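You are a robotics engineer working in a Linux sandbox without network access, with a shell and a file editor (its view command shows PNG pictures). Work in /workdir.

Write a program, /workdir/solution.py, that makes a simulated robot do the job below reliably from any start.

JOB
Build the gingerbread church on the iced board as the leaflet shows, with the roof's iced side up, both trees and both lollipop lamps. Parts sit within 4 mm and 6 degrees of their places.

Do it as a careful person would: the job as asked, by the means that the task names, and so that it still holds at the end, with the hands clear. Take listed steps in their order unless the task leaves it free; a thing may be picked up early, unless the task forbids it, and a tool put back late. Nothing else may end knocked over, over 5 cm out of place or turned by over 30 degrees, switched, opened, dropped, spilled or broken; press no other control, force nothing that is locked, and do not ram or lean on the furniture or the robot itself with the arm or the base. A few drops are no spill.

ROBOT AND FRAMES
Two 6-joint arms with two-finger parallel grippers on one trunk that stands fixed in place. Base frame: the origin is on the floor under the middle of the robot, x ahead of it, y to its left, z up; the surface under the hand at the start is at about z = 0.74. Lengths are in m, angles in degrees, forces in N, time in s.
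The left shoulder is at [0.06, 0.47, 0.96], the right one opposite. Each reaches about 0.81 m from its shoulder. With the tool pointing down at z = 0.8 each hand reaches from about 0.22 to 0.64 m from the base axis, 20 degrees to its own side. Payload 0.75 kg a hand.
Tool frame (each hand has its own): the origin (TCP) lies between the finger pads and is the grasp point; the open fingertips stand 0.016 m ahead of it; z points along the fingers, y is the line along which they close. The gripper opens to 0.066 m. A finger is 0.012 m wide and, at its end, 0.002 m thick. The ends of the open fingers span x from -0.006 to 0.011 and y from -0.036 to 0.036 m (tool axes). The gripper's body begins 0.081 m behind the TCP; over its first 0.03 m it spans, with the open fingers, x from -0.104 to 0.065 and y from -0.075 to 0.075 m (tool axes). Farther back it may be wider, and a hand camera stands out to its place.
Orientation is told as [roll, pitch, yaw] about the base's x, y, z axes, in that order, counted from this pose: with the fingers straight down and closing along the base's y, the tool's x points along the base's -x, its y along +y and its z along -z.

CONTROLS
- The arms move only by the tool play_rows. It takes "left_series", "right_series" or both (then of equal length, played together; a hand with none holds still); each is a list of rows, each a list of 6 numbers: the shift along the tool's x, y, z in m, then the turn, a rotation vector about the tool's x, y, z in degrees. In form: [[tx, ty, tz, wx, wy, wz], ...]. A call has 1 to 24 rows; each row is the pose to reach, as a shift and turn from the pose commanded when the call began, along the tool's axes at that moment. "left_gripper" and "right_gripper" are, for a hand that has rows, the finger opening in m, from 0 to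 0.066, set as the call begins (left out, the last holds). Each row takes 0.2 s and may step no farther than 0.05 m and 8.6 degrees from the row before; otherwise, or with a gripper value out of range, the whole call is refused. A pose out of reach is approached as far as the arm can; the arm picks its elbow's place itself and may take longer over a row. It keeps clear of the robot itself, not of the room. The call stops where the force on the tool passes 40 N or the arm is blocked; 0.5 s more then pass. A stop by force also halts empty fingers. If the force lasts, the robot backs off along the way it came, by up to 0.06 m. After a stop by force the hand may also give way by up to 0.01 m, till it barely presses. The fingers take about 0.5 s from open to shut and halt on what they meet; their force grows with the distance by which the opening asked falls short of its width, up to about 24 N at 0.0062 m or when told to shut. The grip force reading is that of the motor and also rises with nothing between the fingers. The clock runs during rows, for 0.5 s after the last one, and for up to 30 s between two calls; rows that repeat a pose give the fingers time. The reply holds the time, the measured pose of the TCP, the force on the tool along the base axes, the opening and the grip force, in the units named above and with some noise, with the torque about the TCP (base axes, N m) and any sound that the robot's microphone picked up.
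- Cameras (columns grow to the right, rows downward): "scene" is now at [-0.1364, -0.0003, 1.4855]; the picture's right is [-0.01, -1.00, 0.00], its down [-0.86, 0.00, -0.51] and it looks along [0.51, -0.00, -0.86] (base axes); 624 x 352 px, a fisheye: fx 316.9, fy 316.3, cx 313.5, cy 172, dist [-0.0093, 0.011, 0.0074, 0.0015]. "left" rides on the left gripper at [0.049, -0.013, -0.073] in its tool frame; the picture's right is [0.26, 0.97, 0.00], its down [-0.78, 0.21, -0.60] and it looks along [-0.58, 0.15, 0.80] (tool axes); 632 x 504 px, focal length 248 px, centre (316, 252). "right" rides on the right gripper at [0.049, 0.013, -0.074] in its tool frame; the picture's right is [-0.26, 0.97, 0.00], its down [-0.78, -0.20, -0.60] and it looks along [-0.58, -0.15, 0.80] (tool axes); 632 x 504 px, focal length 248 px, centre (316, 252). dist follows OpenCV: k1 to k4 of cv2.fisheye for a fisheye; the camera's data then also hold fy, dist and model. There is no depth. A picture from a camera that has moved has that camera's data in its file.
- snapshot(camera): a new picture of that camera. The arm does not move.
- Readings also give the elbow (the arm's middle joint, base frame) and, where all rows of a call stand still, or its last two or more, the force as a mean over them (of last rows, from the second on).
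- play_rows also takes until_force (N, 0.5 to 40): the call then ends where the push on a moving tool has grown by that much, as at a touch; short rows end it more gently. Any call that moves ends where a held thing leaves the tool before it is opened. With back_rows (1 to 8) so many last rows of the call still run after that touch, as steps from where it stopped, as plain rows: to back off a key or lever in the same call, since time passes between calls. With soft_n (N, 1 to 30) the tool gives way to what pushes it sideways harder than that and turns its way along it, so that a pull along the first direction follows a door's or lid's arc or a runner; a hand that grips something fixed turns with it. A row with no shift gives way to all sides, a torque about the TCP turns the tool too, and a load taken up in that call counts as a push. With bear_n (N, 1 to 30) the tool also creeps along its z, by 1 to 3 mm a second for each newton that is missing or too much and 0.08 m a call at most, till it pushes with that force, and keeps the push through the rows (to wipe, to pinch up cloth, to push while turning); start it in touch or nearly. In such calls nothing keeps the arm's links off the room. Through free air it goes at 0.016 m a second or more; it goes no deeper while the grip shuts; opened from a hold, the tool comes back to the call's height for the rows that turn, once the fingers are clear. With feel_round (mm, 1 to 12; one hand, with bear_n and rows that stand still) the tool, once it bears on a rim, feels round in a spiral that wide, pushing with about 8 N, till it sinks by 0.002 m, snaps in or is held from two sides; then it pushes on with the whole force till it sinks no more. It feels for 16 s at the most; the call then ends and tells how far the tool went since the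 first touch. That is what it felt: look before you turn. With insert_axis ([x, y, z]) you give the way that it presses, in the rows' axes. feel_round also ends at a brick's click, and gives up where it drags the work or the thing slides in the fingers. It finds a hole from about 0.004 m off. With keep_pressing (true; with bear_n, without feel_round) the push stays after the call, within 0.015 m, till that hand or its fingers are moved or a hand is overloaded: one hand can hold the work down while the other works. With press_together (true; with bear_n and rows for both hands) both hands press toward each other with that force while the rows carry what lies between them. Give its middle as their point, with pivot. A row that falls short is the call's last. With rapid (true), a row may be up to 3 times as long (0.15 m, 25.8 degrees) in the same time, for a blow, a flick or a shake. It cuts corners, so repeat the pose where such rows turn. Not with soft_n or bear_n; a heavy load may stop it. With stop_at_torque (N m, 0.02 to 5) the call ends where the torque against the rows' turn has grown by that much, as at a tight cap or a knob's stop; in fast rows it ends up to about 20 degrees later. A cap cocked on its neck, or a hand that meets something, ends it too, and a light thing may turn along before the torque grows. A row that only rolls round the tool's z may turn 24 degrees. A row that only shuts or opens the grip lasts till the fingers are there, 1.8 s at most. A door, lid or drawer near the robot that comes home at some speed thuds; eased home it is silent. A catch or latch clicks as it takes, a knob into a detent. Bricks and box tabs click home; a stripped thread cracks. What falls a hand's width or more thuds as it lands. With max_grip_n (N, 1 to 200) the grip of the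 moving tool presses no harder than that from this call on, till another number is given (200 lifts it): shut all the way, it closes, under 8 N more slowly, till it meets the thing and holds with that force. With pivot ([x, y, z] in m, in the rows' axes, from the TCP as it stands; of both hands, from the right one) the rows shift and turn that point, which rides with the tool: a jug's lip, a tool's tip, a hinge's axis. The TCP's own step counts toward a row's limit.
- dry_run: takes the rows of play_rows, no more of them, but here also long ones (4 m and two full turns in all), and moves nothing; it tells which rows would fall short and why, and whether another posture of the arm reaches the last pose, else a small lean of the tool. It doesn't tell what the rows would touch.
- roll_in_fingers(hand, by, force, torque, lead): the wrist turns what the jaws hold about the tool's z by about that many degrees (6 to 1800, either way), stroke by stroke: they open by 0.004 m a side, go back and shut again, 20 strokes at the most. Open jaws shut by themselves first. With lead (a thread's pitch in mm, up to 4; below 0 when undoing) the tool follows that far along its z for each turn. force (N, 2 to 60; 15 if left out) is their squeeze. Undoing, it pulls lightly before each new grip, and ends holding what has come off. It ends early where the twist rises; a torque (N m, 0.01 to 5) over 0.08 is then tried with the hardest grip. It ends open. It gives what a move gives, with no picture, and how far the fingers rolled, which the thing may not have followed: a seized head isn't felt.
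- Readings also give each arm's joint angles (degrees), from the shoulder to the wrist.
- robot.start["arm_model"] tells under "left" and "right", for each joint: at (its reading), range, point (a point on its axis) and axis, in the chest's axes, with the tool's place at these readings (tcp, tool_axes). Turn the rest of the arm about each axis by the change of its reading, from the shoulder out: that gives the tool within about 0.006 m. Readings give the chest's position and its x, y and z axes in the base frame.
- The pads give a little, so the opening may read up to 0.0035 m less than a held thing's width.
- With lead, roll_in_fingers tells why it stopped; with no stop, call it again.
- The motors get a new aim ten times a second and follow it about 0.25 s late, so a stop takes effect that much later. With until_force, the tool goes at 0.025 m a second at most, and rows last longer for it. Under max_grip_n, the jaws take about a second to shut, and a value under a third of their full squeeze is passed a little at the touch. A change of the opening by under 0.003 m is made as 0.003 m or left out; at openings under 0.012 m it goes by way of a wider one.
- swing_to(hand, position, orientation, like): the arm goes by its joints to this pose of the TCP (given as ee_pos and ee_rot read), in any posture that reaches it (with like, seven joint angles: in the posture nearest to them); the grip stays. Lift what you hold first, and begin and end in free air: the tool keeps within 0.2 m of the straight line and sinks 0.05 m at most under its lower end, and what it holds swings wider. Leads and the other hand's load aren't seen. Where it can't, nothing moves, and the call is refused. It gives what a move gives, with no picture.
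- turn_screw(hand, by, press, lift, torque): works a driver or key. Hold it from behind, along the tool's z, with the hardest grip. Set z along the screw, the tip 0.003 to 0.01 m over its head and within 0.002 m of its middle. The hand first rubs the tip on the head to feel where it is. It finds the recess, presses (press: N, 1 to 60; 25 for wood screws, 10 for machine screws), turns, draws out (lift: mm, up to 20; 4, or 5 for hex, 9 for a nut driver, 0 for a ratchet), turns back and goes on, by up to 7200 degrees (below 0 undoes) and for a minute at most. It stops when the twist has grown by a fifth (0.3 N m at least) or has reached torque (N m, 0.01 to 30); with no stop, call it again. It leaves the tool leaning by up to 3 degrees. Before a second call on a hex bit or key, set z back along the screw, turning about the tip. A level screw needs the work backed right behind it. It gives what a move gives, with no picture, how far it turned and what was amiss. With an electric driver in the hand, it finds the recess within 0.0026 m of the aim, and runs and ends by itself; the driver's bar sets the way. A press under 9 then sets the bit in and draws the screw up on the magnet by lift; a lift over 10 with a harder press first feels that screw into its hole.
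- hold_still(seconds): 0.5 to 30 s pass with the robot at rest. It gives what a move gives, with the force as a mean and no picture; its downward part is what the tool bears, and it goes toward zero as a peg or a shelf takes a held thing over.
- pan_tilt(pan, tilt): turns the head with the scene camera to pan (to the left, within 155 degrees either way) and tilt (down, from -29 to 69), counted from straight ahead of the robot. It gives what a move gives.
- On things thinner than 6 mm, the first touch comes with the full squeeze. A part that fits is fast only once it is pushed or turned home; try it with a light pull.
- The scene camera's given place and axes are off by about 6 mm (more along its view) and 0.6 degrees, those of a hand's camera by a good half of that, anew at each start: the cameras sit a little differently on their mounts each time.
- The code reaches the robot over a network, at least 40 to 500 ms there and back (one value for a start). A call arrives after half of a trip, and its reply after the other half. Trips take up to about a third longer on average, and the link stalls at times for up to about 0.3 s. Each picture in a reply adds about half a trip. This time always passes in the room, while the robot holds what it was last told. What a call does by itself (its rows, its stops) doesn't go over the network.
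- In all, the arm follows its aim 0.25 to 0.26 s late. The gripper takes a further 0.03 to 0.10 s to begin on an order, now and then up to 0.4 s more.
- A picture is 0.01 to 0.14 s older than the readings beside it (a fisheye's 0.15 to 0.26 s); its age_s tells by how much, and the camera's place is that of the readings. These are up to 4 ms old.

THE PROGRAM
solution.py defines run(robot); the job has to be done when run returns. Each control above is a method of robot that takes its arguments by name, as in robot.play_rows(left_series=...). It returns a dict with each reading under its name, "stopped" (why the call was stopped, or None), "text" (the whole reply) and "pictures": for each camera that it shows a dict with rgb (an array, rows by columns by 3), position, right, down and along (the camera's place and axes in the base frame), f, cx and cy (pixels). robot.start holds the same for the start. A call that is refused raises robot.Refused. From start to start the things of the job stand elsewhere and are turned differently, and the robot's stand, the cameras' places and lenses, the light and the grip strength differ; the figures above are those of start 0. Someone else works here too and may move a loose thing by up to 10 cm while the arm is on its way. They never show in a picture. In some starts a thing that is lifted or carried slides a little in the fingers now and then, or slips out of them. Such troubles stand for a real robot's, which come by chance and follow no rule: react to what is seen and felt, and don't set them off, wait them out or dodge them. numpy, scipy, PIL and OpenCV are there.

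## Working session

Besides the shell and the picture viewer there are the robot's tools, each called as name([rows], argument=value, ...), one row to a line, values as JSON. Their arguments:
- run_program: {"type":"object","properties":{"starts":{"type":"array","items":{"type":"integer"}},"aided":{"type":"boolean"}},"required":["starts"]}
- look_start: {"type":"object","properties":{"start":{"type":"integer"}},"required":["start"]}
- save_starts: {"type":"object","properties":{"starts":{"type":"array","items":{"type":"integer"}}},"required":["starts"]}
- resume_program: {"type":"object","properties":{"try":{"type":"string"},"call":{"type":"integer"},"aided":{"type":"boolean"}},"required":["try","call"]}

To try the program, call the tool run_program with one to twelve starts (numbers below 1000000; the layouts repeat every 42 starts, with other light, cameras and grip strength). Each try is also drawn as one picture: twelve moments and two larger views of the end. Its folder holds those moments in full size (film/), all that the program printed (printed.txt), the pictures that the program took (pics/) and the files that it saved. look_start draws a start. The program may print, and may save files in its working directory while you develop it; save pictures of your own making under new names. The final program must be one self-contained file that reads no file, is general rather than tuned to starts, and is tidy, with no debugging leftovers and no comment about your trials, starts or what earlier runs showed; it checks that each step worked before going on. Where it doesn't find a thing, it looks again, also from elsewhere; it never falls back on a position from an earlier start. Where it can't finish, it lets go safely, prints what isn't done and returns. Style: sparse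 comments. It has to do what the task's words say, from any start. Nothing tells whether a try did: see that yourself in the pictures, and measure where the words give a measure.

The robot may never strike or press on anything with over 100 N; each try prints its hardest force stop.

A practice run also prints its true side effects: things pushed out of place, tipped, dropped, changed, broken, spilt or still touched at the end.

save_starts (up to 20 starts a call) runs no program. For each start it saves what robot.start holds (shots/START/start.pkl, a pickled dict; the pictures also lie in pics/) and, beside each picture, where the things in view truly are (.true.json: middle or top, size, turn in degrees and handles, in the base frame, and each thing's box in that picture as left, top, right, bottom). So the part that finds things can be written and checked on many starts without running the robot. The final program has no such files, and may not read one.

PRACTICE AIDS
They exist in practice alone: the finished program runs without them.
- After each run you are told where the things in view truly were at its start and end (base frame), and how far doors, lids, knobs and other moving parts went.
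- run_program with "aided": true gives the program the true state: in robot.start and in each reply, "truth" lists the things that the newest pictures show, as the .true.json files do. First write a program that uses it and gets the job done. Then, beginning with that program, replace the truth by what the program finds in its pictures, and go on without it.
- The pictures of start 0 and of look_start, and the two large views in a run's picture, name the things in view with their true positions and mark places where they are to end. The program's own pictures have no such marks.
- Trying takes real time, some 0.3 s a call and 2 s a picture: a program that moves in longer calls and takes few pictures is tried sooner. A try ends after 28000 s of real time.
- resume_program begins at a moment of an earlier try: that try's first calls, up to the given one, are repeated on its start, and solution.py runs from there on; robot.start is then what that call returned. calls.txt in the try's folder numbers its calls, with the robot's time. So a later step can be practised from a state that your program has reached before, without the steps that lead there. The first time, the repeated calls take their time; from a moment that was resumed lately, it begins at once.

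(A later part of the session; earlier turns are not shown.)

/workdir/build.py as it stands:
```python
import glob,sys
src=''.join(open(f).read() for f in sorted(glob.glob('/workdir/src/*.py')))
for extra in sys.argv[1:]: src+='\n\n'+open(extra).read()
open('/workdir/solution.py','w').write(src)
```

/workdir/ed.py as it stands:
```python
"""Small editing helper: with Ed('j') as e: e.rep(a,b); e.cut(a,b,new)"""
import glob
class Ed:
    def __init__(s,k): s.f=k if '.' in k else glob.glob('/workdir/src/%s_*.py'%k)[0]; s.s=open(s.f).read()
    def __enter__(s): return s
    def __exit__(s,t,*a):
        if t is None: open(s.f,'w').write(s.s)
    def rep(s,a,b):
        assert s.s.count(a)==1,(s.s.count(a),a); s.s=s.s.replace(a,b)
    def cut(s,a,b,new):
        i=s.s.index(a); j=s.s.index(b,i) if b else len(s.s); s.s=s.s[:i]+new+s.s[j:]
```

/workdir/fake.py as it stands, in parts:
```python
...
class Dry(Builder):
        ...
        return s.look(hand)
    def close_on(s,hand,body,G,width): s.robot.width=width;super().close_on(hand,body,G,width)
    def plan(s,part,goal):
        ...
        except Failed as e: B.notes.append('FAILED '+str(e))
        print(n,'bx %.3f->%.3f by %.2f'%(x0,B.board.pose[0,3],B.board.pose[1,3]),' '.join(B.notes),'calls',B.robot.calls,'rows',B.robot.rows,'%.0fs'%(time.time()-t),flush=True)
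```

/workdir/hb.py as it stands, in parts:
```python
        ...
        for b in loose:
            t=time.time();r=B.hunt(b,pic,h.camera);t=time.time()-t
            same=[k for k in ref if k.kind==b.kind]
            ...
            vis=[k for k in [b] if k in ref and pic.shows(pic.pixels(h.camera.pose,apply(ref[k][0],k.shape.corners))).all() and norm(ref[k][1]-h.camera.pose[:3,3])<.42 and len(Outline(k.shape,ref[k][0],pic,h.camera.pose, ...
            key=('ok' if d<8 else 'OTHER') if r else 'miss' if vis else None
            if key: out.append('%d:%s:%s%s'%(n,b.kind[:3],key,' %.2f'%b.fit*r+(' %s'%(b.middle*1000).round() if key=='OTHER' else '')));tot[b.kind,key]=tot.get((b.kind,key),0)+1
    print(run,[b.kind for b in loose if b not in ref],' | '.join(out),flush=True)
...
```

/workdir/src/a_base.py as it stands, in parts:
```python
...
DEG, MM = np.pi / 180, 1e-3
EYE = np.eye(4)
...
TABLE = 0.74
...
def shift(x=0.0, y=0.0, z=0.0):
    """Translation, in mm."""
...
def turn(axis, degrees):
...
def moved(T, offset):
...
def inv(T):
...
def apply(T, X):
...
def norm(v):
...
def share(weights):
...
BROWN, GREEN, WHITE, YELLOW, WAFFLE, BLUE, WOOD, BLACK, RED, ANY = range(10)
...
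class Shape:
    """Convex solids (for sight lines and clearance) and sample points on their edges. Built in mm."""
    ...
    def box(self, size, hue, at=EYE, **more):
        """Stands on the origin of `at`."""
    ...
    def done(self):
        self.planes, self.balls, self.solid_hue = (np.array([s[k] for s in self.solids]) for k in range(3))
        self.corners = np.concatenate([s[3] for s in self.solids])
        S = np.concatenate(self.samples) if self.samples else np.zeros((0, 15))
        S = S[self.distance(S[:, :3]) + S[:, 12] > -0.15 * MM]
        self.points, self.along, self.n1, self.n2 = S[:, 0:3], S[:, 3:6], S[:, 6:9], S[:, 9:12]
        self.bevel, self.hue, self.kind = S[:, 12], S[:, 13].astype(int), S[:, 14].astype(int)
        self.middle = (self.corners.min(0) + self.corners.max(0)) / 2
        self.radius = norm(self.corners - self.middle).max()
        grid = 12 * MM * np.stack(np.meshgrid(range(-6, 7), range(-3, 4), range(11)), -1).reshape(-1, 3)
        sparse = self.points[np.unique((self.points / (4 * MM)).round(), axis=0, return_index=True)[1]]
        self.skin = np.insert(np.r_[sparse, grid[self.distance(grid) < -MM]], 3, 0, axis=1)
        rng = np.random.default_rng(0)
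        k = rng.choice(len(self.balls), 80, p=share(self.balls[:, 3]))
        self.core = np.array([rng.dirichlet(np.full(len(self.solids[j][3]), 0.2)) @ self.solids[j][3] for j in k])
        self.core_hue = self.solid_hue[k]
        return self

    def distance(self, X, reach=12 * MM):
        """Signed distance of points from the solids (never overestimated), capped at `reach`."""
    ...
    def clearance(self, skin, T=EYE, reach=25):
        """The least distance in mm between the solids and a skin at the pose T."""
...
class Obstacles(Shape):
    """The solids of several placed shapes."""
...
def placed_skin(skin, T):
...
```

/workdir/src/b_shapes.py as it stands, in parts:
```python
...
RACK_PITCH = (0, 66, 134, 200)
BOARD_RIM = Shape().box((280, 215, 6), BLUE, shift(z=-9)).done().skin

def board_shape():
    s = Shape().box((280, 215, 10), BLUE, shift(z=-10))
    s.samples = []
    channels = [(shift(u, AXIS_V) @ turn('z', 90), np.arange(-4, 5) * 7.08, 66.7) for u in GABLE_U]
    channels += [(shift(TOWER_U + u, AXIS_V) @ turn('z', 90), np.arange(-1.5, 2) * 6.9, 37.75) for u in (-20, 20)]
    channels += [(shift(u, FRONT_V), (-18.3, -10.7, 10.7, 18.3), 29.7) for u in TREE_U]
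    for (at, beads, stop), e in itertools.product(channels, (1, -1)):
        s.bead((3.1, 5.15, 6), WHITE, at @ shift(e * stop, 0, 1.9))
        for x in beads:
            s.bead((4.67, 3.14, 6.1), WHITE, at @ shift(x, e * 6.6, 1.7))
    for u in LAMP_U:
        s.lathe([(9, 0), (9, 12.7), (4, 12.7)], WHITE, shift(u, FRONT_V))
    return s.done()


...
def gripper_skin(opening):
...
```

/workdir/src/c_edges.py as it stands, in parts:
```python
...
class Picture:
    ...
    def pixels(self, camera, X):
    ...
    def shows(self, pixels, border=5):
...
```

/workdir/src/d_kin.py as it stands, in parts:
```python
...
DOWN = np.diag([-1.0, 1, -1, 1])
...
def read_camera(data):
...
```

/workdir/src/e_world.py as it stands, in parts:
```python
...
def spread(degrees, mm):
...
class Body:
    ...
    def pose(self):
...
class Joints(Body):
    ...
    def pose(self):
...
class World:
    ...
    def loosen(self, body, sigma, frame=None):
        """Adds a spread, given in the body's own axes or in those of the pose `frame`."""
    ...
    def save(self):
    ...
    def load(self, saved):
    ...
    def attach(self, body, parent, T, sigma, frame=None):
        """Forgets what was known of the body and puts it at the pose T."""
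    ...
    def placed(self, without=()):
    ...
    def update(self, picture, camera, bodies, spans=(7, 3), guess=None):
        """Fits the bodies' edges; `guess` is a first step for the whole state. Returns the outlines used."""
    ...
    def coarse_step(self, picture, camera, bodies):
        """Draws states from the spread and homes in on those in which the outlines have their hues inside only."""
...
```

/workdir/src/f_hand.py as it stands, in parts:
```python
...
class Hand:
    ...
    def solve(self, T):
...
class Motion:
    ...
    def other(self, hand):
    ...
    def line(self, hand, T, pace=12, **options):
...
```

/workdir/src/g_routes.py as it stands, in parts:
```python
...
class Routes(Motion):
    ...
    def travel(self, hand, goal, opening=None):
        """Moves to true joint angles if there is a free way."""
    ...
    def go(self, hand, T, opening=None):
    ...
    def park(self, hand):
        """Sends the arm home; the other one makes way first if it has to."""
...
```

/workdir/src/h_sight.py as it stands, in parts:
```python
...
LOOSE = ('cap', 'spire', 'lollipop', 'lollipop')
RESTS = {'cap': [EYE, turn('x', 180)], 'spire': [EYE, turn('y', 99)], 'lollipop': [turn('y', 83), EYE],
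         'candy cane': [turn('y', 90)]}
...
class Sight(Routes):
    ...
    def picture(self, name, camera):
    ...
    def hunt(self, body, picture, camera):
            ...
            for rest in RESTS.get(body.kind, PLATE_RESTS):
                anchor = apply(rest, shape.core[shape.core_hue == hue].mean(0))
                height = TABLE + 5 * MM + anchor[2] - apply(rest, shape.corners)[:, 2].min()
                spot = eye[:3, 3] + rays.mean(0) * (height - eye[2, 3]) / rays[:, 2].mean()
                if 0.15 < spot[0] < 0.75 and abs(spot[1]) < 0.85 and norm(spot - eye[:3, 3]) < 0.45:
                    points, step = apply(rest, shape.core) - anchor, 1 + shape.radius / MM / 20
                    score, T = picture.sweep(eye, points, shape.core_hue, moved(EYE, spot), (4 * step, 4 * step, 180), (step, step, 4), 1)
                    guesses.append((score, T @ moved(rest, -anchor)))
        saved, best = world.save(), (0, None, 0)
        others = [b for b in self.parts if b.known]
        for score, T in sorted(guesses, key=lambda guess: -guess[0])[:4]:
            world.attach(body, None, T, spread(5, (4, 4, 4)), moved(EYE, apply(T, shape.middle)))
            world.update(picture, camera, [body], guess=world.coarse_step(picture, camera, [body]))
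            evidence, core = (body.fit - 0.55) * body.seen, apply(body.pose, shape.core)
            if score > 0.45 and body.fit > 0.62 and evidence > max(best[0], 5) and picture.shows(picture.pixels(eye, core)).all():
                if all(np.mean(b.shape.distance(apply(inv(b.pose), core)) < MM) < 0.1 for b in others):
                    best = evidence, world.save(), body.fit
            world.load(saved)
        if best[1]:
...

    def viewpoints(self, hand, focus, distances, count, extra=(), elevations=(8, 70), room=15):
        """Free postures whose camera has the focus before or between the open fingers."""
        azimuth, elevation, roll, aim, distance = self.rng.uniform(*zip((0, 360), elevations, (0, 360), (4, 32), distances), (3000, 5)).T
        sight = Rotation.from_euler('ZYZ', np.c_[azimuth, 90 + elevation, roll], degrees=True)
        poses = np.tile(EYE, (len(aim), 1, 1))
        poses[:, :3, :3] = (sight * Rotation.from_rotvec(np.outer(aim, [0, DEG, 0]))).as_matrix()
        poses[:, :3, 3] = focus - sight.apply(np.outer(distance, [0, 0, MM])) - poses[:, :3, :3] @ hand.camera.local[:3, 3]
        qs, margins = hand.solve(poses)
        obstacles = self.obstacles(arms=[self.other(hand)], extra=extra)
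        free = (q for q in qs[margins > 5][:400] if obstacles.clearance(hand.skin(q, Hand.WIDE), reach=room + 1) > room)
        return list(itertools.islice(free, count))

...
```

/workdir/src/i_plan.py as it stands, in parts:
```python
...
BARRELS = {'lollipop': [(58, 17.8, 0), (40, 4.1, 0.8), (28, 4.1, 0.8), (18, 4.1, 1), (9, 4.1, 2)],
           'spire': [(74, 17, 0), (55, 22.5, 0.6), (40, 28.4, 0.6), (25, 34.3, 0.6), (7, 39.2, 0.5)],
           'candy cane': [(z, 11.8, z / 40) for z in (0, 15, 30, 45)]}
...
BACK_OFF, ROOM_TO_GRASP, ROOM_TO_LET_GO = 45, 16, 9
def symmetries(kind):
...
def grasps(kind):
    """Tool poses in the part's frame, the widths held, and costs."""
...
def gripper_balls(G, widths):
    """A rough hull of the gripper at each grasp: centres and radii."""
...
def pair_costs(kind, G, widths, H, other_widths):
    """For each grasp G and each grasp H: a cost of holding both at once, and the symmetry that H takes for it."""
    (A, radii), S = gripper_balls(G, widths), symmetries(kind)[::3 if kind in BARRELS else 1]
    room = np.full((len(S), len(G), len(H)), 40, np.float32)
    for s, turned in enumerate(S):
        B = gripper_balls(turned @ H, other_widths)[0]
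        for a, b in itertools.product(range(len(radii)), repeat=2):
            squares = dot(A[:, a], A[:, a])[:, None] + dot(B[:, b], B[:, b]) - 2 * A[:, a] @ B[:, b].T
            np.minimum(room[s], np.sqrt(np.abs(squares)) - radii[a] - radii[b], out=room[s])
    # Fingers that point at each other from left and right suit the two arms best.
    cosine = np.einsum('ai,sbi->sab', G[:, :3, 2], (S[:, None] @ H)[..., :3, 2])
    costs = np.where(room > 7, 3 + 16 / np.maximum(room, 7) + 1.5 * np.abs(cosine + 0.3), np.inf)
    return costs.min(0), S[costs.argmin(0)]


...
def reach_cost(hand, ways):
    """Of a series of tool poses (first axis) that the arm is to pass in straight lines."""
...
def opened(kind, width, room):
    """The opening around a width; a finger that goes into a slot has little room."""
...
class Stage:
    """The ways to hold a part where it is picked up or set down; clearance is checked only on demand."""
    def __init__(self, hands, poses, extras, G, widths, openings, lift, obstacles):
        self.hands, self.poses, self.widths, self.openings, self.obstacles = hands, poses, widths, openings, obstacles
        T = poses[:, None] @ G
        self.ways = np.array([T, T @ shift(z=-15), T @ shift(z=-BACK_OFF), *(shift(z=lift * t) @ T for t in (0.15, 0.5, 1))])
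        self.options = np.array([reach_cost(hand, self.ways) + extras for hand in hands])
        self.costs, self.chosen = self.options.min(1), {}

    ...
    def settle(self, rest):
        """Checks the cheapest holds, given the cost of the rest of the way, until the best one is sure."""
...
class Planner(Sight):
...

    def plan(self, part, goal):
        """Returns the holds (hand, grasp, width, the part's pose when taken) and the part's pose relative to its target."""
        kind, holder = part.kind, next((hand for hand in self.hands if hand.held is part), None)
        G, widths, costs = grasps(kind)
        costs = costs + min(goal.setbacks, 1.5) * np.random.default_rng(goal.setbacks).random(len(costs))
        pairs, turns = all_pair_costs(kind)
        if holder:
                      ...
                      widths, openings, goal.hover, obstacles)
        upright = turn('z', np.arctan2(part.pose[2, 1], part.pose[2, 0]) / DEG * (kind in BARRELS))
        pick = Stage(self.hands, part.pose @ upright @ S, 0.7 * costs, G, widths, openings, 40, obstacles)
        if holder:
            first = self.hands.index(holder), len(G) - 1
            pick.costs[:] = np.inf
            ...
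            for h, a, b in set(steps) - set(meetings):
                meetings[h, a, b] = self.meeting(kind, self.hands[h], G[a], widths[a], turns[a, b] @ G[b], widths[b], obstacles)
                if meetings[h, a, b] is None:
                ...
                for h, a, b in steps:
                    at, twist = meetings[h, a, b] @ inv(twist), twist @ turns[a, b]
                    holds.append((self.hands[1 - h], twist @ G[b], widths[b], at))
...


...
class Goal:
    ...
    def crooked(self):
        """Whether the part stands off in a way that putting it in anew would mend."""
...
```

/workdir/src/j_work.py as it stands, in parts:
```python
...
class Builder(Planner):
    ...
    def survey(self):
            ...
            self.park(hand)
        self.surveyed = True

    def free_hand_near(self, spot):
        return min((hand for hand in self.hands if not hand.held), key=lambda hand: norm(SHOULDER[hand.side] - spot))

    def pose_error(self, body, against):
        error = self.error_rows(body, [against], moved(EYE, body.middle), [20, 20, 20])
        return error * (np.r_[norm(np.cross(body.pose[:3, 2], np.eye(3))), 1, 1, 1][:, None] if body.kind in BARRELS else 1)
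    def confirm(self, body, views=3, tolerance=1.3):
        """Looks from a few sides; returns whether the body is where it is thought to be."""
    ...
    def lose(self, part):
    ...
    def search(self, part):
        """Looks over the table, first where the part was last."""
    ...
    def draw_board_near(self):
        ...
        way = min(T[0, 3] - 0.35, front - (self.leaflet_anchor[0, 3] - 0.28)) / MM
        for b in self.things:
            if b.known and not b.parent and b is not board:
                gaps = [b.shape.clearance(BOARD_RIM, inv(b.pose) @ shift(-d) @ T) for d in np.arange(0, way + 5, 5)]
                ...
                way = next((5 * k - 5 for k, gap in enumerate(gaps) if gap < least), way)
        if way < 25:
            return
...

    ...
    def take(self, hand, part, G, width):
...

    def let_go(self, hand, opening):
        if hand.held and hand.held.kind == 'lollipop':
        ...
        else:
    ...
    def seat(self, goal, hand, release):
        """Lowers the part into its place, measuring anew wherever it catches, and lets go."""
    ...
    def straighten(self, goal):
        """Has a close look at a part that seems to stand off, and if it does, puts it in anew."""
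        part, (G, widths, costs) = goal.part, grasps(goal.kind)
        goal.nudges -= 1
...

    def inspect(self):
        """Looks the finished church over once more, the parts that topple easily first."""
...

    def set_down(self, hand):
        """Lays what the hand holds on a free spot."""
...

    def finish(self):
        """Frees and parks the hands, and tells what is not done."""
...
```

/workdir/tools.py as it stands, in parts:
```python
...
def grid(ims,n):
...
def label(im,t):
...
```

```bash
cd /workdir && cat > tmp/e5.py <<'EOF'
import sys; sys.path.insert(0,'.')
from ed import Ed
with Ed('h') as e:
    e.rep("RESTS = {'cap': [EYE, turn('x', 180)], ", "RESTS = {'cap': [EYE], ")
    e.cut("        saved, best = world.save(), (0, None, 0)", "    def viewpoints(", '''        guesses.sort(key=lambda guess: -guess[0])
        saved, best = world.save(), (0, None, 0)
        others = [b for b in self.parts if b.known]
        for score, T in guesses[:4]:
            if score < 0.4:
                break
            for sigma in (spread((4, 4, 12), 4), spread((2, 2, 5), 2.5)):
                world.attach(body, None, T, sigma, moved(EYE, apply(T, shape.middle)))
                world.update(picture, camera, [body], guess=world.coarse_step(picture, camera, [body]))
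                T = body.pose
            evidence, core = (body.fit - 0.5) * body.seen, apply(T, shape.core)
            if body.fit > 0.58 and evidence > max(best[0], 8) and picture.shows(picture.pixels(eye, core)).all():
                if all(np.mean(b.shape.distance(apply(inv(b.pose), core)) < MM) < 0.1 for b in others):
                    best = evidence, world.save(), body.fit
            world.load(saved)
        if best[1]:
            body.fit = best[2]
            world.load(best[1])
            world.loosen(body, spread(3, 3), moved(EYE, body.middle))
        elif guesses and guesses[0][0] > 0.4:
            body.local = guesses[0][1]  # Where a search is to begin.
        return body.known

''')
with Ed('a') as e:
    e.rep("p=share(self.balls[:, 3]))", "p=share(self.balls[:, 3] ** 1.5))")
with Ed('hb.py') as e:
    e.rep("            if key: out", "            if not r and norm(b.middle-m0)>1e-6: out.append('%d:%s:lead %s'%(n,b.kind[:3],'good' if d<25 else (b.middle*1000).round()))\n            if key: out")
    e.rep("t=time.time();r=B.hunt", "m0=b.middle;t=time.time();r=B.hunt")
    e.rep("'ok' if d<8", "'ok' if d<14")
EOF
python3 tmp/e5.py; python3 build.py; time (python3 hb.py 038_start{1,2,4,5} 037_start{1,12,19,24} > tmp/h1.txt 2>&1 & python3 hb.py 038_start{6,7,9,30} 037_start{3,30,35,7} > tmp/h2.txt 2>&1; wait); cat tmp/h1.txt tmp/h2.txt
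```

```text
038_start1 [] 10:lol:ok 0.74 | 10:lol:lead good | 12:lol:ok 0.79 | 12:lol:ok 0.79 | 14:lol:ok 0.70 | 14:lol:miss | 16:cap:ok 0.69 | 20:cap:lead good | 20:cap:miss | 23:cap:ok 0.64 | 23:spi:lead good | 25:cap:ok 0.68 | 27:cap:ok 0.62 | 27:spi:ok 0.76 | 29:lol:lead good | 29:lol:lead good | 31:cap:lead [714. 171. 754.] | 31:lol:miss | 33:lol:lead good | 33:lol:lead good | 33:lol:miss
038_start2 [] 10:lol:ok 0.79 | 12:lol:ok 0.80 | 14:lol:ok 0.81 | 14:lol:ok 0.77 | 16:cap:ok 0.61 | 16:lol:lead [ 289. -236.  780.] | 16:lol:lead [ 290. -236.  780.] | 18:cap:lead [763.  46. 753.] | 20:cap:lead [747.  42. 753.] | 23:spi:lead [ 652. -606.  760.] | 25:cap:ok 0.74 | 25:spi:ok 0.77 | 27:cap:ok 0.70 | 27:spi:ok 0.79 | 31:lol:lead [446. 266. 752.] | 31:lol:lead [446. 266. 752.] | 33:lol:lead [264. 256. 780.] | 33:lol:miss | 33:lol:lead [264. 258. 780.]
038_start4 ['lollipop'] 10:lol:lead [428. 333. 752.] | 10:lol:lead [428. 333. 752.] | 12:lol:ok 0.81 | 14:lol:ok 0.80 | 16:cap:lead [766. 158. 754.] | 16:lol:lead [440. 323. 752.] | 16:lol:lead [440. 324. 752.] | 20:lol:ok 0.79 | 23:cap:lead good | 23:spi:lead good | 25:cap:ok 0.70 | 25:spi:ok 0.80 | 27:cap:ok 0.70 | 27:spi:ok 0.73 | 27:lol:lead [279.   3. 779.] | 27:lol:lead [279.   2. 780.] | 29:lol:ok 0.78
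038_start5 [] 10:lol:lead [246. 675. 780.] | 10:lol:lead [246. 677. 779.] | 12:lol:ok 0.78 | 12:lol:ok 0.77 | 14:lol:ok 0.77 | 14:lol:lead [262. 279. 752.] | 16:cap:lead good | 16:lol:ok 0.75 | 16:lol:ok 0.69 | 18:lol:ok 0.78 | 18:lol:ok 0.66 | 20:cap:lead [654. 242. 754.] | 20:lol:ok 0.73 | 25:cap:ok 0.74 | 25:spi:ok 0.77 | 27:cap:ok 0.73 | 27:spi:ok 0.74 | 27:lol:lead [ 185. -489.  752.] | 27:lol:lead [ 185. -489.  752.] | 29:cap:lead good | 31:lol:ok 0.75 | 33:lol:ok 0.75 | 33:lol:lead [167. 349. 752.]
037_start1 [] 10:lol:ok 0.76 | 10:lol:lead good | 12:lol:ok 0.79 | 12:lol:lead good | 12:lol:miss | 14:lol:ok 0.78 | 14:lol:ok 0.72 | 16:cap:lead [708. 133. 753.] | 16:lol:lead [358. 386. 752.] | 16:lol:lead [357. 383. 752.] | 18:lol:ok 0.81 | 18:lol:miss | 23:cap:ok 0.67 | 23:spi:lead good | 25:cap:ok 0.74 | 25:spi:ok 0.79 | 27:cap:ok 0.76 | 27:spi:ok 0.74 | 29:lol:ok 0.73 | 29:lol:miss | 33:cap:lead [712. 178. 754.] | 33:lol:ok 0.74 | 33:lol:lead good
037_start12 [] 10:lol:lead [260. 704. 780.] | 10:lol:lead [262. 704. 779.] | 12:lol:lead [165. 642. 780.] | 12:lol:lead [166. 642. 780.] | 14:lol:lead [126. 716. 752.] | 14:lol:lead [130. 714. 752.] | 16:lol:lead [307. 261. 752.] | 16:lol:lead [307. 262. 752.] | 16:lol:miss | 20:cap:ok 0.66 | 20:spi:lead [ 231. -126.  785.] | 25:cap:ok 0.76 | 25:spi:ok 0.73 | 27:cap:lead good | 27:spi:ok 0.67 | 29:lol:ok 0.75 | 29:lol:lead [305. 256. 752.] | 29:lol:miss | 31:cap:lead [645. 260. 754.] | 33:cap:lead [649. 280. 754.] | 33:lol:ok 0.73 | 33:lol:ok 0.74
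037_start19 [] 12:lol:ok 0.82 | 12:lol:miss | 14:lol:ok 0.83 | 14:lol:lead [228. 743. 752.] | 16:cap:lead [678. 180. 754.] | 16:lol:ok 0.78 | 20:cap:lead good | 23:cap:ok 0.70 | 23:spi:lead good | 25:cap:ok 0.73 | 25:spi:ok 0.73 | 27:cap:ok 0.74 | 27:spi:ok 0.76 | 27:lol:lead [ 193. -512.  752.] | 27:lol:lead [ 193. -512.  752.] | 29:cap:lead [673. -41. 754.] | 29:lol:ok 0.75 | 29:lol:lead good | 33:cap:lead [678. 207. 754.]
037_start24 ['lollipop'] 10:lol:ok 0.80 | 10:lol:lead [313. 280. 780.] | 12:lol:lead [286. 242. 752.] | 12:lol:miss | 12:lol:lead [286. 241. 752.] | 14:lol:ok 0.76 | 14:lol:lead [219. 640. 780.] | 16:cap:lead good | 16:lol:ok 0.77 | 18:cap:ok 0.76 | 18:lol:ok 0.77 | 20:cap:lead [721.  29. 754.] | 20:lol:ok 0.78 | 23:cap:ok 0.74 | 23:spi:ok 0.78 | 25:cap:ok 0.72 | 25:spi:ok 0.82 | 25:lol:lead [ 212. -441.  780.] | 25:lol:lead [ 215. -441.  780.] | 27:cap:lead good | 27:spi:ok 0.78 | 27:lol:lead [ 263. -540.  752.] | 27:lol:lead [ 263. -540.  752.] | 29:cap:ok 0.75 | 31:cap:ok 0.82 | 33:cap:lead good | 33:lol:lead good | 33:lol:lead good
[(('cap', 'miss'), 1), (('cap', 'ok'), 24), (('lollipop', 'miss'), 11), (('lollipop', 'ok'), 41), (('spire', 'ok'), 16)]
038_start6 ['lollipop'] 10:lol:lead good | 10:lol:lead good | 12:lol:ok 0.74 | 14:lol:ok 0.64 | 16:lol:OTHER 0.77 [308. 174. 742.] | 23:spi:ok 0.79 | 23:lol:lead [ 289. -558.  780.] | 23:lol:lead [ 289. -558.  780.] | 25:cap:ok 0.69 | 25:spi:ok 0.81 | 25:lol:lead [ 253. -480.  779.] | 25:lol:lead [ 254. -478.  780.] | 27:spi:lead good | 27:lol:lead [ 237. -534.  780.] | 27:lol:lead [ 235. -532.  780.] | 31:cap:lead [ 313. -166.  754.] | 31:cap:miss | 33:cap:lead [760.  14. 754.]
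038_start7 ['cap'] 10:lol:lead [365. 338. 779.] | 10:lol:lead [365. 338. 780.] | 12:lol:ok 0.83 | 12:lol:ok 0.78 | 14:lol:ok 0.78 | 14:lol:lead [148. 697. 752.] | 16:cap:lead [658. 168. 754.] | 16:lol:ok 0.81 | 16:lol:miss | 18:lol:miss | 20:cap:lead [662. 204. 753.] | 20:lol:ok 0.83 | 23:cap:lead [259. -94. 753.] | 25:cap:OTHER 0.61 [ 263. -101.  757.] | 25:spi:ok 0.73 | 27:cap:lead [265. -95. 754.] | 27:spi:lead good | 29:lol:ok 0.74 | 29:lol:ok 0.77 | 31:cap:lead [666. 198. 753.] | 31:lol:ok 0.75 | 31:lol:miss | 33:cap:lead [661. 204. 754.] | 33:lol:lead [173. 289. 752.] | 33:lol:lead [173. 289. 752.]
038_start9 [] 10:cap:lead [631.  72. 754.] | 10:lol:lead [258. 617. 780.] | 10:lol:miss | 10:lol:ok 0.66 | 12:lol:ok 0.76 | 12:lol:miss | 16:cap:lead [660.  81. 754.] | 18:cap:lead [677. 111. 754.] | 20:cap:lead good | 20:cap:miss | 25:cap:ok 0.68 | 25:spi:ok 0.74 | 27:cap:lead [ 307. -687.  754.] | 29:cap:lead [652. 172. 754.] | 31:cap:lead [662. 146. 754.] | 33:cap:lead [728. -84. 754.]
038_start30 [] 10:cap:lead [599. 112. 754.] | 12:lol:ok 0.72 | 12:lol:ok 0.79 | 14:lol:ok 0.82 | 16:cap:lead [666. 167. 753.] | 18:cap:lead [656. 175. 753.] | 20:cap:lead [636. 169. 753.] | 20:cap:miss | 23:cap:lead [ 398. -621.  753.] | 23:spi:ok 0.81 | 25:cap:ok 0.77 | 25:spi:ok 0.82 | 27:spi:ok 0.79 | 27:lol:lead [ 212. -506.  780.] | 27:lol:lead [ 212. -506.  780.] | 29:lol:ok 0.77 | 29:lol:ok 0.74 | 33:cap:lead [648. 179. 754.]
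037_start3 [] 10:cap:lead [596.  94. 754.] | 12:lol:ok 0.81 | 12:lol:ok 0.82 | 14:lol:ok 0.81 | 14:lol:lead [181. 624. 752.] | 16:cap:ok 0.73 | 16:lol:lead [723. -31. 780.] | 16:lol:lead [723. -31. 780.] | 18:cap:ok 0.77 | 18:lol:ok 0.82 | 18:lol:lead good | 18:lol:miss | 20:cap:lead [641. 177. 754.] | 20:lol:ok 0.83 | 20:lol:ok 0.79 | 23:cap:lead good | 23:spi:lead good | 25:cap:ok 0.75 | 25:spi:ok 0.72 | 27:spi:ok 0.73 | 29:cap:lead [652. -53. 754.] | 29:lol:ok 0.76 | 29:lol:miss | 31:cap:lead good | 31:spi:lead [ 285. -298.  760.]
037_start30 [] 10:cap:lead [599. 111. 754.] | 12:lol:ok 0.82 | 12:lol:ok 0.80 | 14:lol:lead [164. 614. 752.] | 14:lol:lead [164. 614. 752.] | 16:cap:lead [643. 164. 754.] | 16:lol:ok 0.81 | 16:lol:lead good | 16:lol:miss | 18:cap:lead [662. 148. 754.] | 18:lol:ok 0.83 | 18:lol:ok 0.81 | 20:cap:lead [643. 161. 754.] | 20:lol:ok 0.80 | 20:lol:ok 0.77 | 23:cap:ok 0.78 | 23:spi:ok 0.77 | 25:cap:ok 0.77 | 27:cap:ok 0.70 | 27:spi:ok 0.76 | 29:lol:ok 0.78 | 31:cap:lead [654. 178. 754.] | 31:lol:ok 0.67 | 31:lol:lead [168. 231. 752.] | 33:cap:lead [647. 168. 754.] | 33:lol:ok 0.79 | 33:lol:ok 0.63
037_start35 [] 12:lol:ok 0.78 | 12:lol:lead [128. 708. 752.] | 14:lol:ok 0.79 | 14:lol:miss | 16:lol:miss | 18:cap:lead [643. 247. 753.] | 18:lol:ok 0.83 | 18:lol:miss | 20:cap:lead [653. 244. 754.] | 20:lol:lead [378. 304. 752.] | 20:lol:lead [378. 304. 752.] | 20:lol:miss | 25:cap:ok 0.77 | 25:spi:ok 0.78 | 27:cap:miss | 27:spi:ok 0.80 | 29:lol:lead [174. 301. 752.] | 29:lol:lead [174. 301. 752.] | 31:cap:lead [661. 239. 754.] | 31:lol:ok 0.78 | 31:lol:miss | 33:lol:ok 0.77 | 33:lol:miss
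037_start7 [] 10:lol:lead good | 10:lol:lead good | 12:lol:ok 0.81 | 12:lol:ok 0.76 | 14:spi:lead [472. 319. 760.] | 14:lol:lead [198. 794. 752.] | 14:lol:lead [198. 794. 752.] | 16:cap:lead [658. 192. 754.] | 18:lol:ok 0.80 | 18:lol:miss | 20:cap:lead [668. 193. 753.] | 23:cap:lead good | 23:spi:lead good | 25:cap:ok 0.78 | 25:spi:ok 0.72 | 27:spi:ok 0.75 | 29:cap:lead [643. 184. 754.] | 29:lol:ok 0.78 | 29:lol:ok 0.75 | 31:cap:lead [653. 227. 753.] | 31:lol:ok 0.75 | 31:lol:lead [214. 264. 780.] | 31:lol:miss | 33:cap:lead [704.  44. 754.]
[(('cap', 'OTHER'), 1), (('cap', 'miss'), 4), (('cap', 'ok'), 11), (('lollipop', 'OTHER'), 1), (('lollipop', 'miss'), 16), (('lollipop', 'ok'), 46), (('spire', 'ok'), 15)]
real	5m7.823s
user	10m1.124s
sys	0m3.487s
```

```bash
cd /workdir && cat > tmp/e6.py <<'EOF'
import sys; sys.path.insert(0,'.')
from ed import Ed
with Ed('b') as e:
    e.rep("box((280, 215, 6), BLUE, shift(z=-9))", "box((280, 215, 10), BLUE, shift(z=-10))")
    e.rep("BOARD_RIM = Shape().box((280, 215, 10), BLUE, shift(z=-10)).done().skin\n", "BOARD_SLAB = Shape().box((280, 215, 10), BLUE, shift(z=-10)).done()\n")
    e.rep("""    s = Shape().box((280, 215, 10), BLUE, shift(z=-10))
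    s.samples = []
""", """    s = Shape()
    s.solids += BOARD_SLAB.solids
""")
with Ed('h') as e:
    e.rep("""        elif guesses and guesses[0][0] > 0.4:
            body.local = guesses[0][1]  # Where a search is to begin.
""", "")
    e.rep("""        guesses.sort(key=lambda guess: -guess[0])
""", "")
    e.rep("for score, T in guesses[:4]:", "for score, T in sorted(guesses, key=lambda guess: -guess[0])[:4]:")
    e.rep("score < 0.4:", "score < 0.45:")
with Ed('i') as e:
    e.rep('''    """For each grasp G and each grasp H: a cost of holding both at once, and the symmetry that H takes for it."""
    (A, radii), S = gripper_balls(G, widths), symmetries(kind)[::3 if kind in BARRELS else 1]
''', '''    """For each grasp G and each grasp H: a cost of holding both at once, and which symmetry H takes for it."""
    (A, radii), stride = gripper_balls(G, widths), 3 if kind in BARRELS else 1
    S = symmetries(kind)[::stride]
''')
    e.rep("return costs.min(0), S[costs.argmin(0)]", "return costs.min(0).astype(np.float32), (stride * costs.argmin(0)).astype(np.int8)")
    e.rep("turns[a, b] @ G[b], widths[b], obstacles)", "S[turns[a, b]] @ G[b], widths[b], obstacles)")
    e.rep("twist @ turns[a, b]", "twist @ S[turns[a, b]]")
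    e.rep("np.array([reach_cost(hand, self.ways) + extras for hand in hands])", "np.array([[reach_cost(hand, ways) for ways in self.ways.swapaxes(0, 1)] for hand in hands]) + extras")
    e.rep("""        upright = turn('z', np.arctan2(part.pose[2, 1], part.pose[2, 0]) / DEG * (kind in BARRELS))
        pick = Stage(self.hands, part.pose @ upright @ S, 0.7 * costs, G, widths, openings, 40, obstacles)
""", """        pick = self.picking(part, G, widths, 0.7 * costs, 40)
""")
    e.rep("    def plan(self, part, goal):", '''    def picking(self, part, G, widths, costs, lift):
        upright = turn('z', np.arctan2(part.pose[2, 1], part.pose[2, 0]) / DEG * (part.kind in BARRELS))
        openings = [opened(part.kind, w, ROOM_TO_LET_GO) for w in widths]
        return Stage(self.hands, part.pose @ upright @ symmetries(part.kind), costs, G, widths, openings, lift, self.obstacles([part]))

    def plan(self, part, goal):''')
with Ed('j') as e:
    e.rep("""        self.surveyed = True
""", """        self.surveyed = True
        for part in self.parts:
            if not part.known:
                part.local = self.trays[part.kind != 'lollipop'].pose @ shift(-210)
                with contextlib.suppress(Failed):
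                    self.search(part)
""")
    e.cut("        for b in self.things:\n            if b.known and not b.parent and b is not board:", "        if way < 25:", """
        def run_up(b):
            gaps = [b.shape.clearance(BOARD_SLAB.skin, inv(b.pose) @ shift(-d) @ T) for d in np.arange(0, max(way, 0) + 5, 5)]
            return next((5 * k - 5 for k, gap in enumerate(gaps) if gap < min(gaps[0] - 1, 5)), way)

        for part in self.parts:
            if part.known and not part.parent and run_up(part) < way - 25:
                self.put_aside(part, [(board.shape, shift(-way) @ T)])
        way = min(run_up(b) for b in self.things if b.known and not b.parent and b is not board)
""")
    e.rep("    def let_go(self, hand, opening):", '''    def pick_up(self, part, lift):
        """Takes a part, wherever it is to go. Returns the hand, or None if neither can."""
        G, widths, costs = grasps(part.kind)
        stage = self.picking(part, G, widths, costs + 0.5 * self.rng.random(len(costs)), lift)
        if not (best := stage.settle(0)):
            return None
        hand = self.hands[best[0]]
        self.park(self.other(hand))
        self.take(hand, part, inv(part.pose) @ stage.chosen[best] @ G[best[1]], widths[best[1]])
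        return hand

    def put_aside(self, part, keep_clear):
        if self.confirm(part) and (hand := self.pick_up(part, 40)):
            self.line(hand, shift(z=40) @ hand.tool.pose, 7)
            self.set_down(hand, keep_clear)
            self.search(part)

    def let_go(self, hand, opening):''')
    e.cut("        part, (G, widths, costs) = goal.part, grasps(goal.kind)", "    def inspect(self):", '''        part = goal.part
        goal.nudges -= 1
        self.world.loosen(part, spread(1.5, 1.5))
        release = goal.releases[0][0]
        if not self.confirm(part):
            self.lose(part)
        elif goal.crooked() and (hand := self.pick_up(part, release[2, 3] / MM + goal.gates[-1][0] + 10)):
            self.seat(goal, hand, release)

''')
    e.cut("    def set_down(self, hand):", "    def finish(self):", '''    def set_down(self, hand, keep_clear=()):
        """Lays what the hand holds on a spot of the table with room around it."""
        part, options = hand.held, []
        obstacles, things = self.obstacles([part], [self.other(hand)], keep_clear), Obstacles([*self.world.placed([part]), *keep_clear])
        skin = np.r_[gripper_skin(opened(part.kind, hand.width, ROOM_TO_GRASP)), placed_skin(part.shape.skin, part.local)]
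        for k, (x, y, yaw, tilt, roll) in enumerate(self.rng.uniform((270, -600, 0, 0, 0), (550, 650, 360, 80, 360), (2000, 5))):
            T = shift(x, y) @ turn('z', yaw) @ (turn('y', tilt) @ DOWN @ turn('z', roll) if k % 2 else pose(hand.tool.pose[:3, :3], 0))
            T[2, 3] = TABLE + 3 * MM - (apply(T, skin[:, :3])[:, 2] - skin[:, 3]).min()
            cost = reach_cost(hand, np.array([T, shift(z=50) @ T, T @ shift(z=-BACK_OFF)]))
            if np.isfinite(cost):
                height, room = apply(T @ part.local, part.shape.middle)[2] / MM, things.clearance(part.shape.skin, T @ part.local, 70)
                options.append((cost + height / 2 - room / 10, T))
        for _, T in sorted(options, key=lambda option: option[0]):
            if obstacles.clearance(skin, T) > 2 and self.travel(hand, hand.solve(shift(z=50) @ T)[0]):
                self.line(hand, T, 5)
                break
        self.lose(part)
        self.let_go(hand, opened(part.kind, hand.width, ROOM_TO_GRASP))

''')
with Ed('hb.py') as e:
    e.cut("            if not r and norm(b.middle-m0)", "            if key: out", "")
with Ed('fake.py') as e:
    e.rep("    def close_on(s,", "    def search(s,part): part.known=True;s.notes.append('aside %s'%(part.middle*1000).round())\n    def close_on(s,")
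    e.rep("'calls',B.robot.calls,", "'MB %d'%(__import__('resource').getrusage(0).ru_maxrss/1000),'calls',B.robot.calls,")
EOF
python3 tmp/e6.py; python3 build.py; (python3 fake.py 6 14 24 38 > tmp/h1.txt 2>&1 & python3 fake.py 10 28 41 3 > tmp/h2.txt 2>&1; wait); cat tmp/h1.txt tmp/h2.txt
```

```text
6 bx 0.502->0.390 by 0.04 aside [347. 604. 749.] L L L L RL RL RL RL L L RL L(10) R R R R R R L L MB 202 calls 593 rows 5682 87s
14 bx 0.459->0.350 by -0.02 aside [550. 592. 749.] L LR L L R R R R L L R L(6) R R R R R R L L MB 202 calls 525 rows 4718 58s
24 bx 0.455->0.350 by 0.08 aside [334. 617. 751.] L L L L RL RL RL RL L L RL L(7) R R R R R R L noview L MB 202 calls 592 rows 5623 70s
38 bx 0.505->0.387 by 0.13 aside [385. 658. 754.] L L L L RL RL RL RL L L L L(7) R RL R R RL R LRL L MB 202 calls 627 rows 5995 63s
10 bx 0.474->0.350 by 0.14 aside [328. 646. 752.] L L L L RL RL RL RL L L L L(11) L RL R R RL R FAILED no way to carry the lollipop MB 202 calls 558 rows 5192 82s
28 bx 0.489->0.350 by 0.03 aside [539. 608. 751.] L L L L R RL RL RL L L R L(8) R R R R R R FAILED no way to carry the lollipop MB 202 calls 509 rows 4771 70s
41 bx 0.505->0.388 by 0.08 aside [554. 647. 751.] L L L L RL RL RL RL L L RL L(7) R R R R R R L LR MB 202 calls 609 rows 5859 68s
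3 bx 0.405->0.350 by 0.03 L L L L R RL RL RL L L R L(8) R R R R R R FAILED no way to carry the lollipop MB 202 calls 503 rows 4744 52s
```

```bash
cd /workdir && cat > tmp/top.py <<'EOF'
import sys; sys.path.insert(0,'.')
from dev import *
import json
ims=[]
for run in ['038_start1','038_start2','038_start4','038_start5','038_start6','038_start9','038_start30','037_start35','037_start19','037_start24','037_start12','032_start11']:
    fs=sorted(f for f in glob.glob(f'runs/{run}/pics/*scene.json') if '/000_' not in f)
    d=json.load(open(fs[0]));rgb=load(fs[0][:-4]+'png');C=read_camera(d)
    Y,X=np.meshgrid(np.arange(1.1,-1.1,-.004),np.arange(1.0,0.1,-.004));P=apply(inv(C),np.stack([X,Y,X*0+.74],-1).reshape(-1,3))
    K=np.array([[d['f'],0,d['cx']],[0,d['fy'],d['cy']],[0,0,1]])
    px=cv2.fisheye.distortPoints((P[:,:2]/P[:,2:]).reshape(-1,1,2),K,np.array(d['dist'])).reshape(X.shape+(2,)).astype(np.float32)
    im=cv2.remap(np.ascontiguousarray(rgb),px,None,cv2.INTER_LINEAR)
    for y in (-.6,0,.6): im[::4,int((1.1-y)/.004)]=(255,0,0)
    for x in (.25,.55): im[int((1-x)/.004),::4]=(255,0,0)
    ims.append(label(im,run))
save('tmp/a.png',grid(ims,3))
EOF
python3 tmp/top.py
```

```text
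(no output)
```

View /workdir/tmp/a.png

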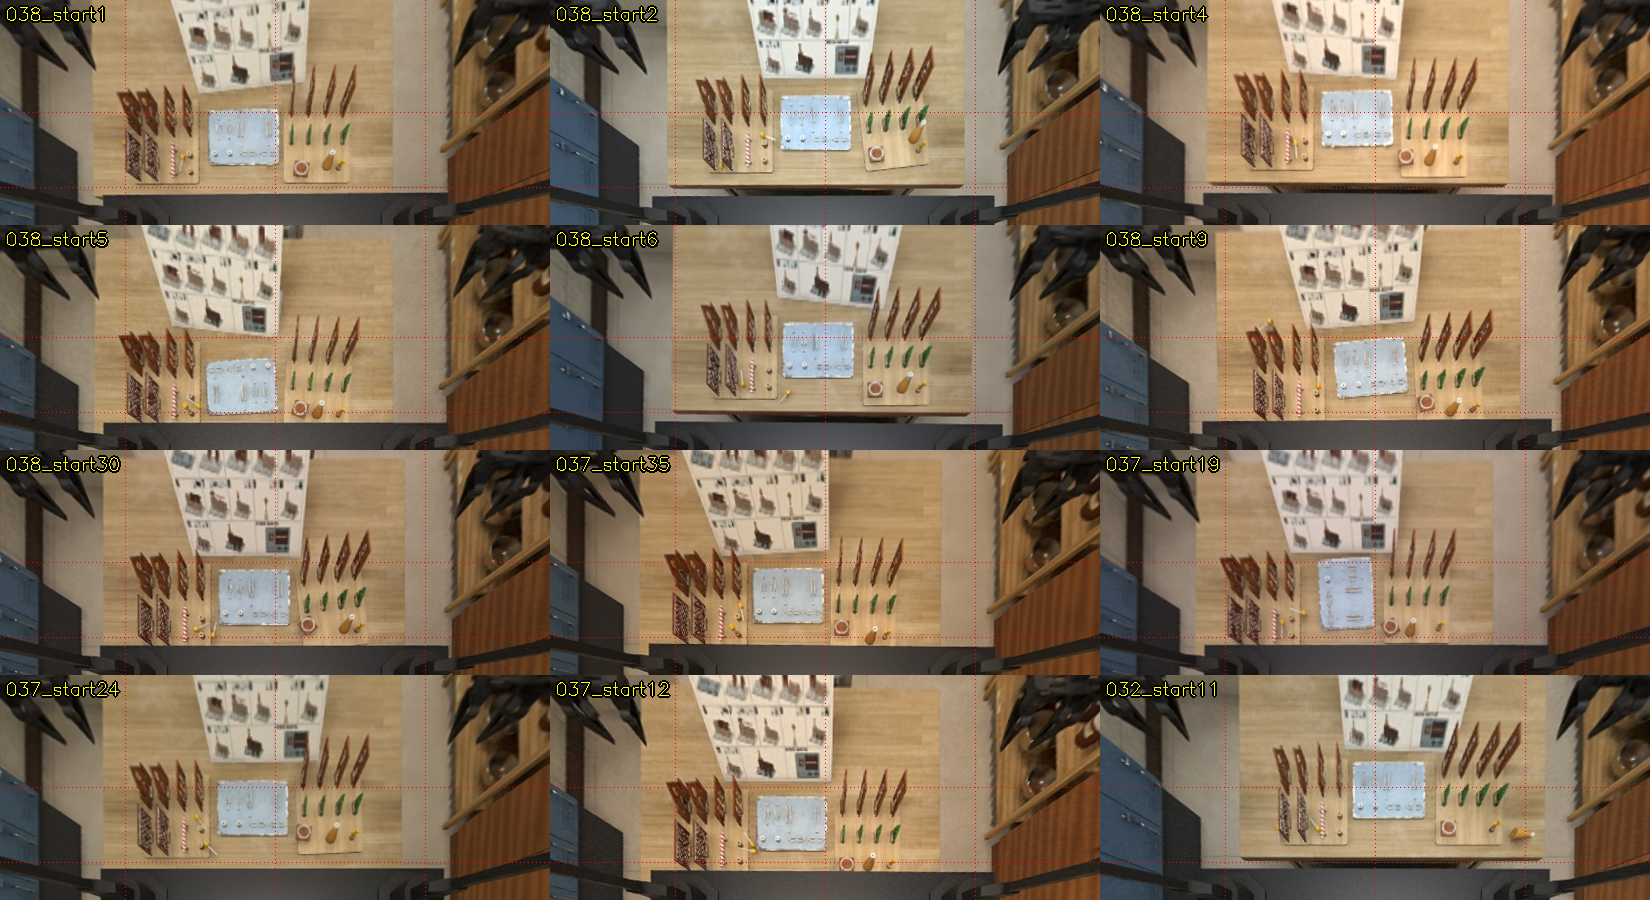

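```bash
cd /workdir && cat > tmp/e7.py <<'EOF'
import sys; sys.path.insert(0,'.')
from ed import Ed
with Ed('j') as e:
    e.cut("        for k, (x, y, yaw, tilt, roll) in enumerate", "            cost = reach_cost(hand", """        for k, (x, y, yaw, tilt, roll) in enumerate(self.rng.uniform((-220, -720, 0, 0, 0), (50, 300, 360, 80, 360), (2000, 5))):
            T = turn('z', yaw) @ (turn('y', tilt) @ DOWN @ turn('z', roll) if k % 2 else hand.tool.pose)
            T[:3, 3] += apply(self.leaflet_anchor, np.array([x, y, 0]) * MM) - apply(T @ part.local, part.shape.middle)
            T[2, 3] += TABLE + 3 * MM - (apply(T, skin[:, :3])[:, 2] - skin[:, 3]).min()
""")
EOF
python3 tmp/e7.py; python3 build.py; python3 mk.py stop=0
```

```text
(no output)
```

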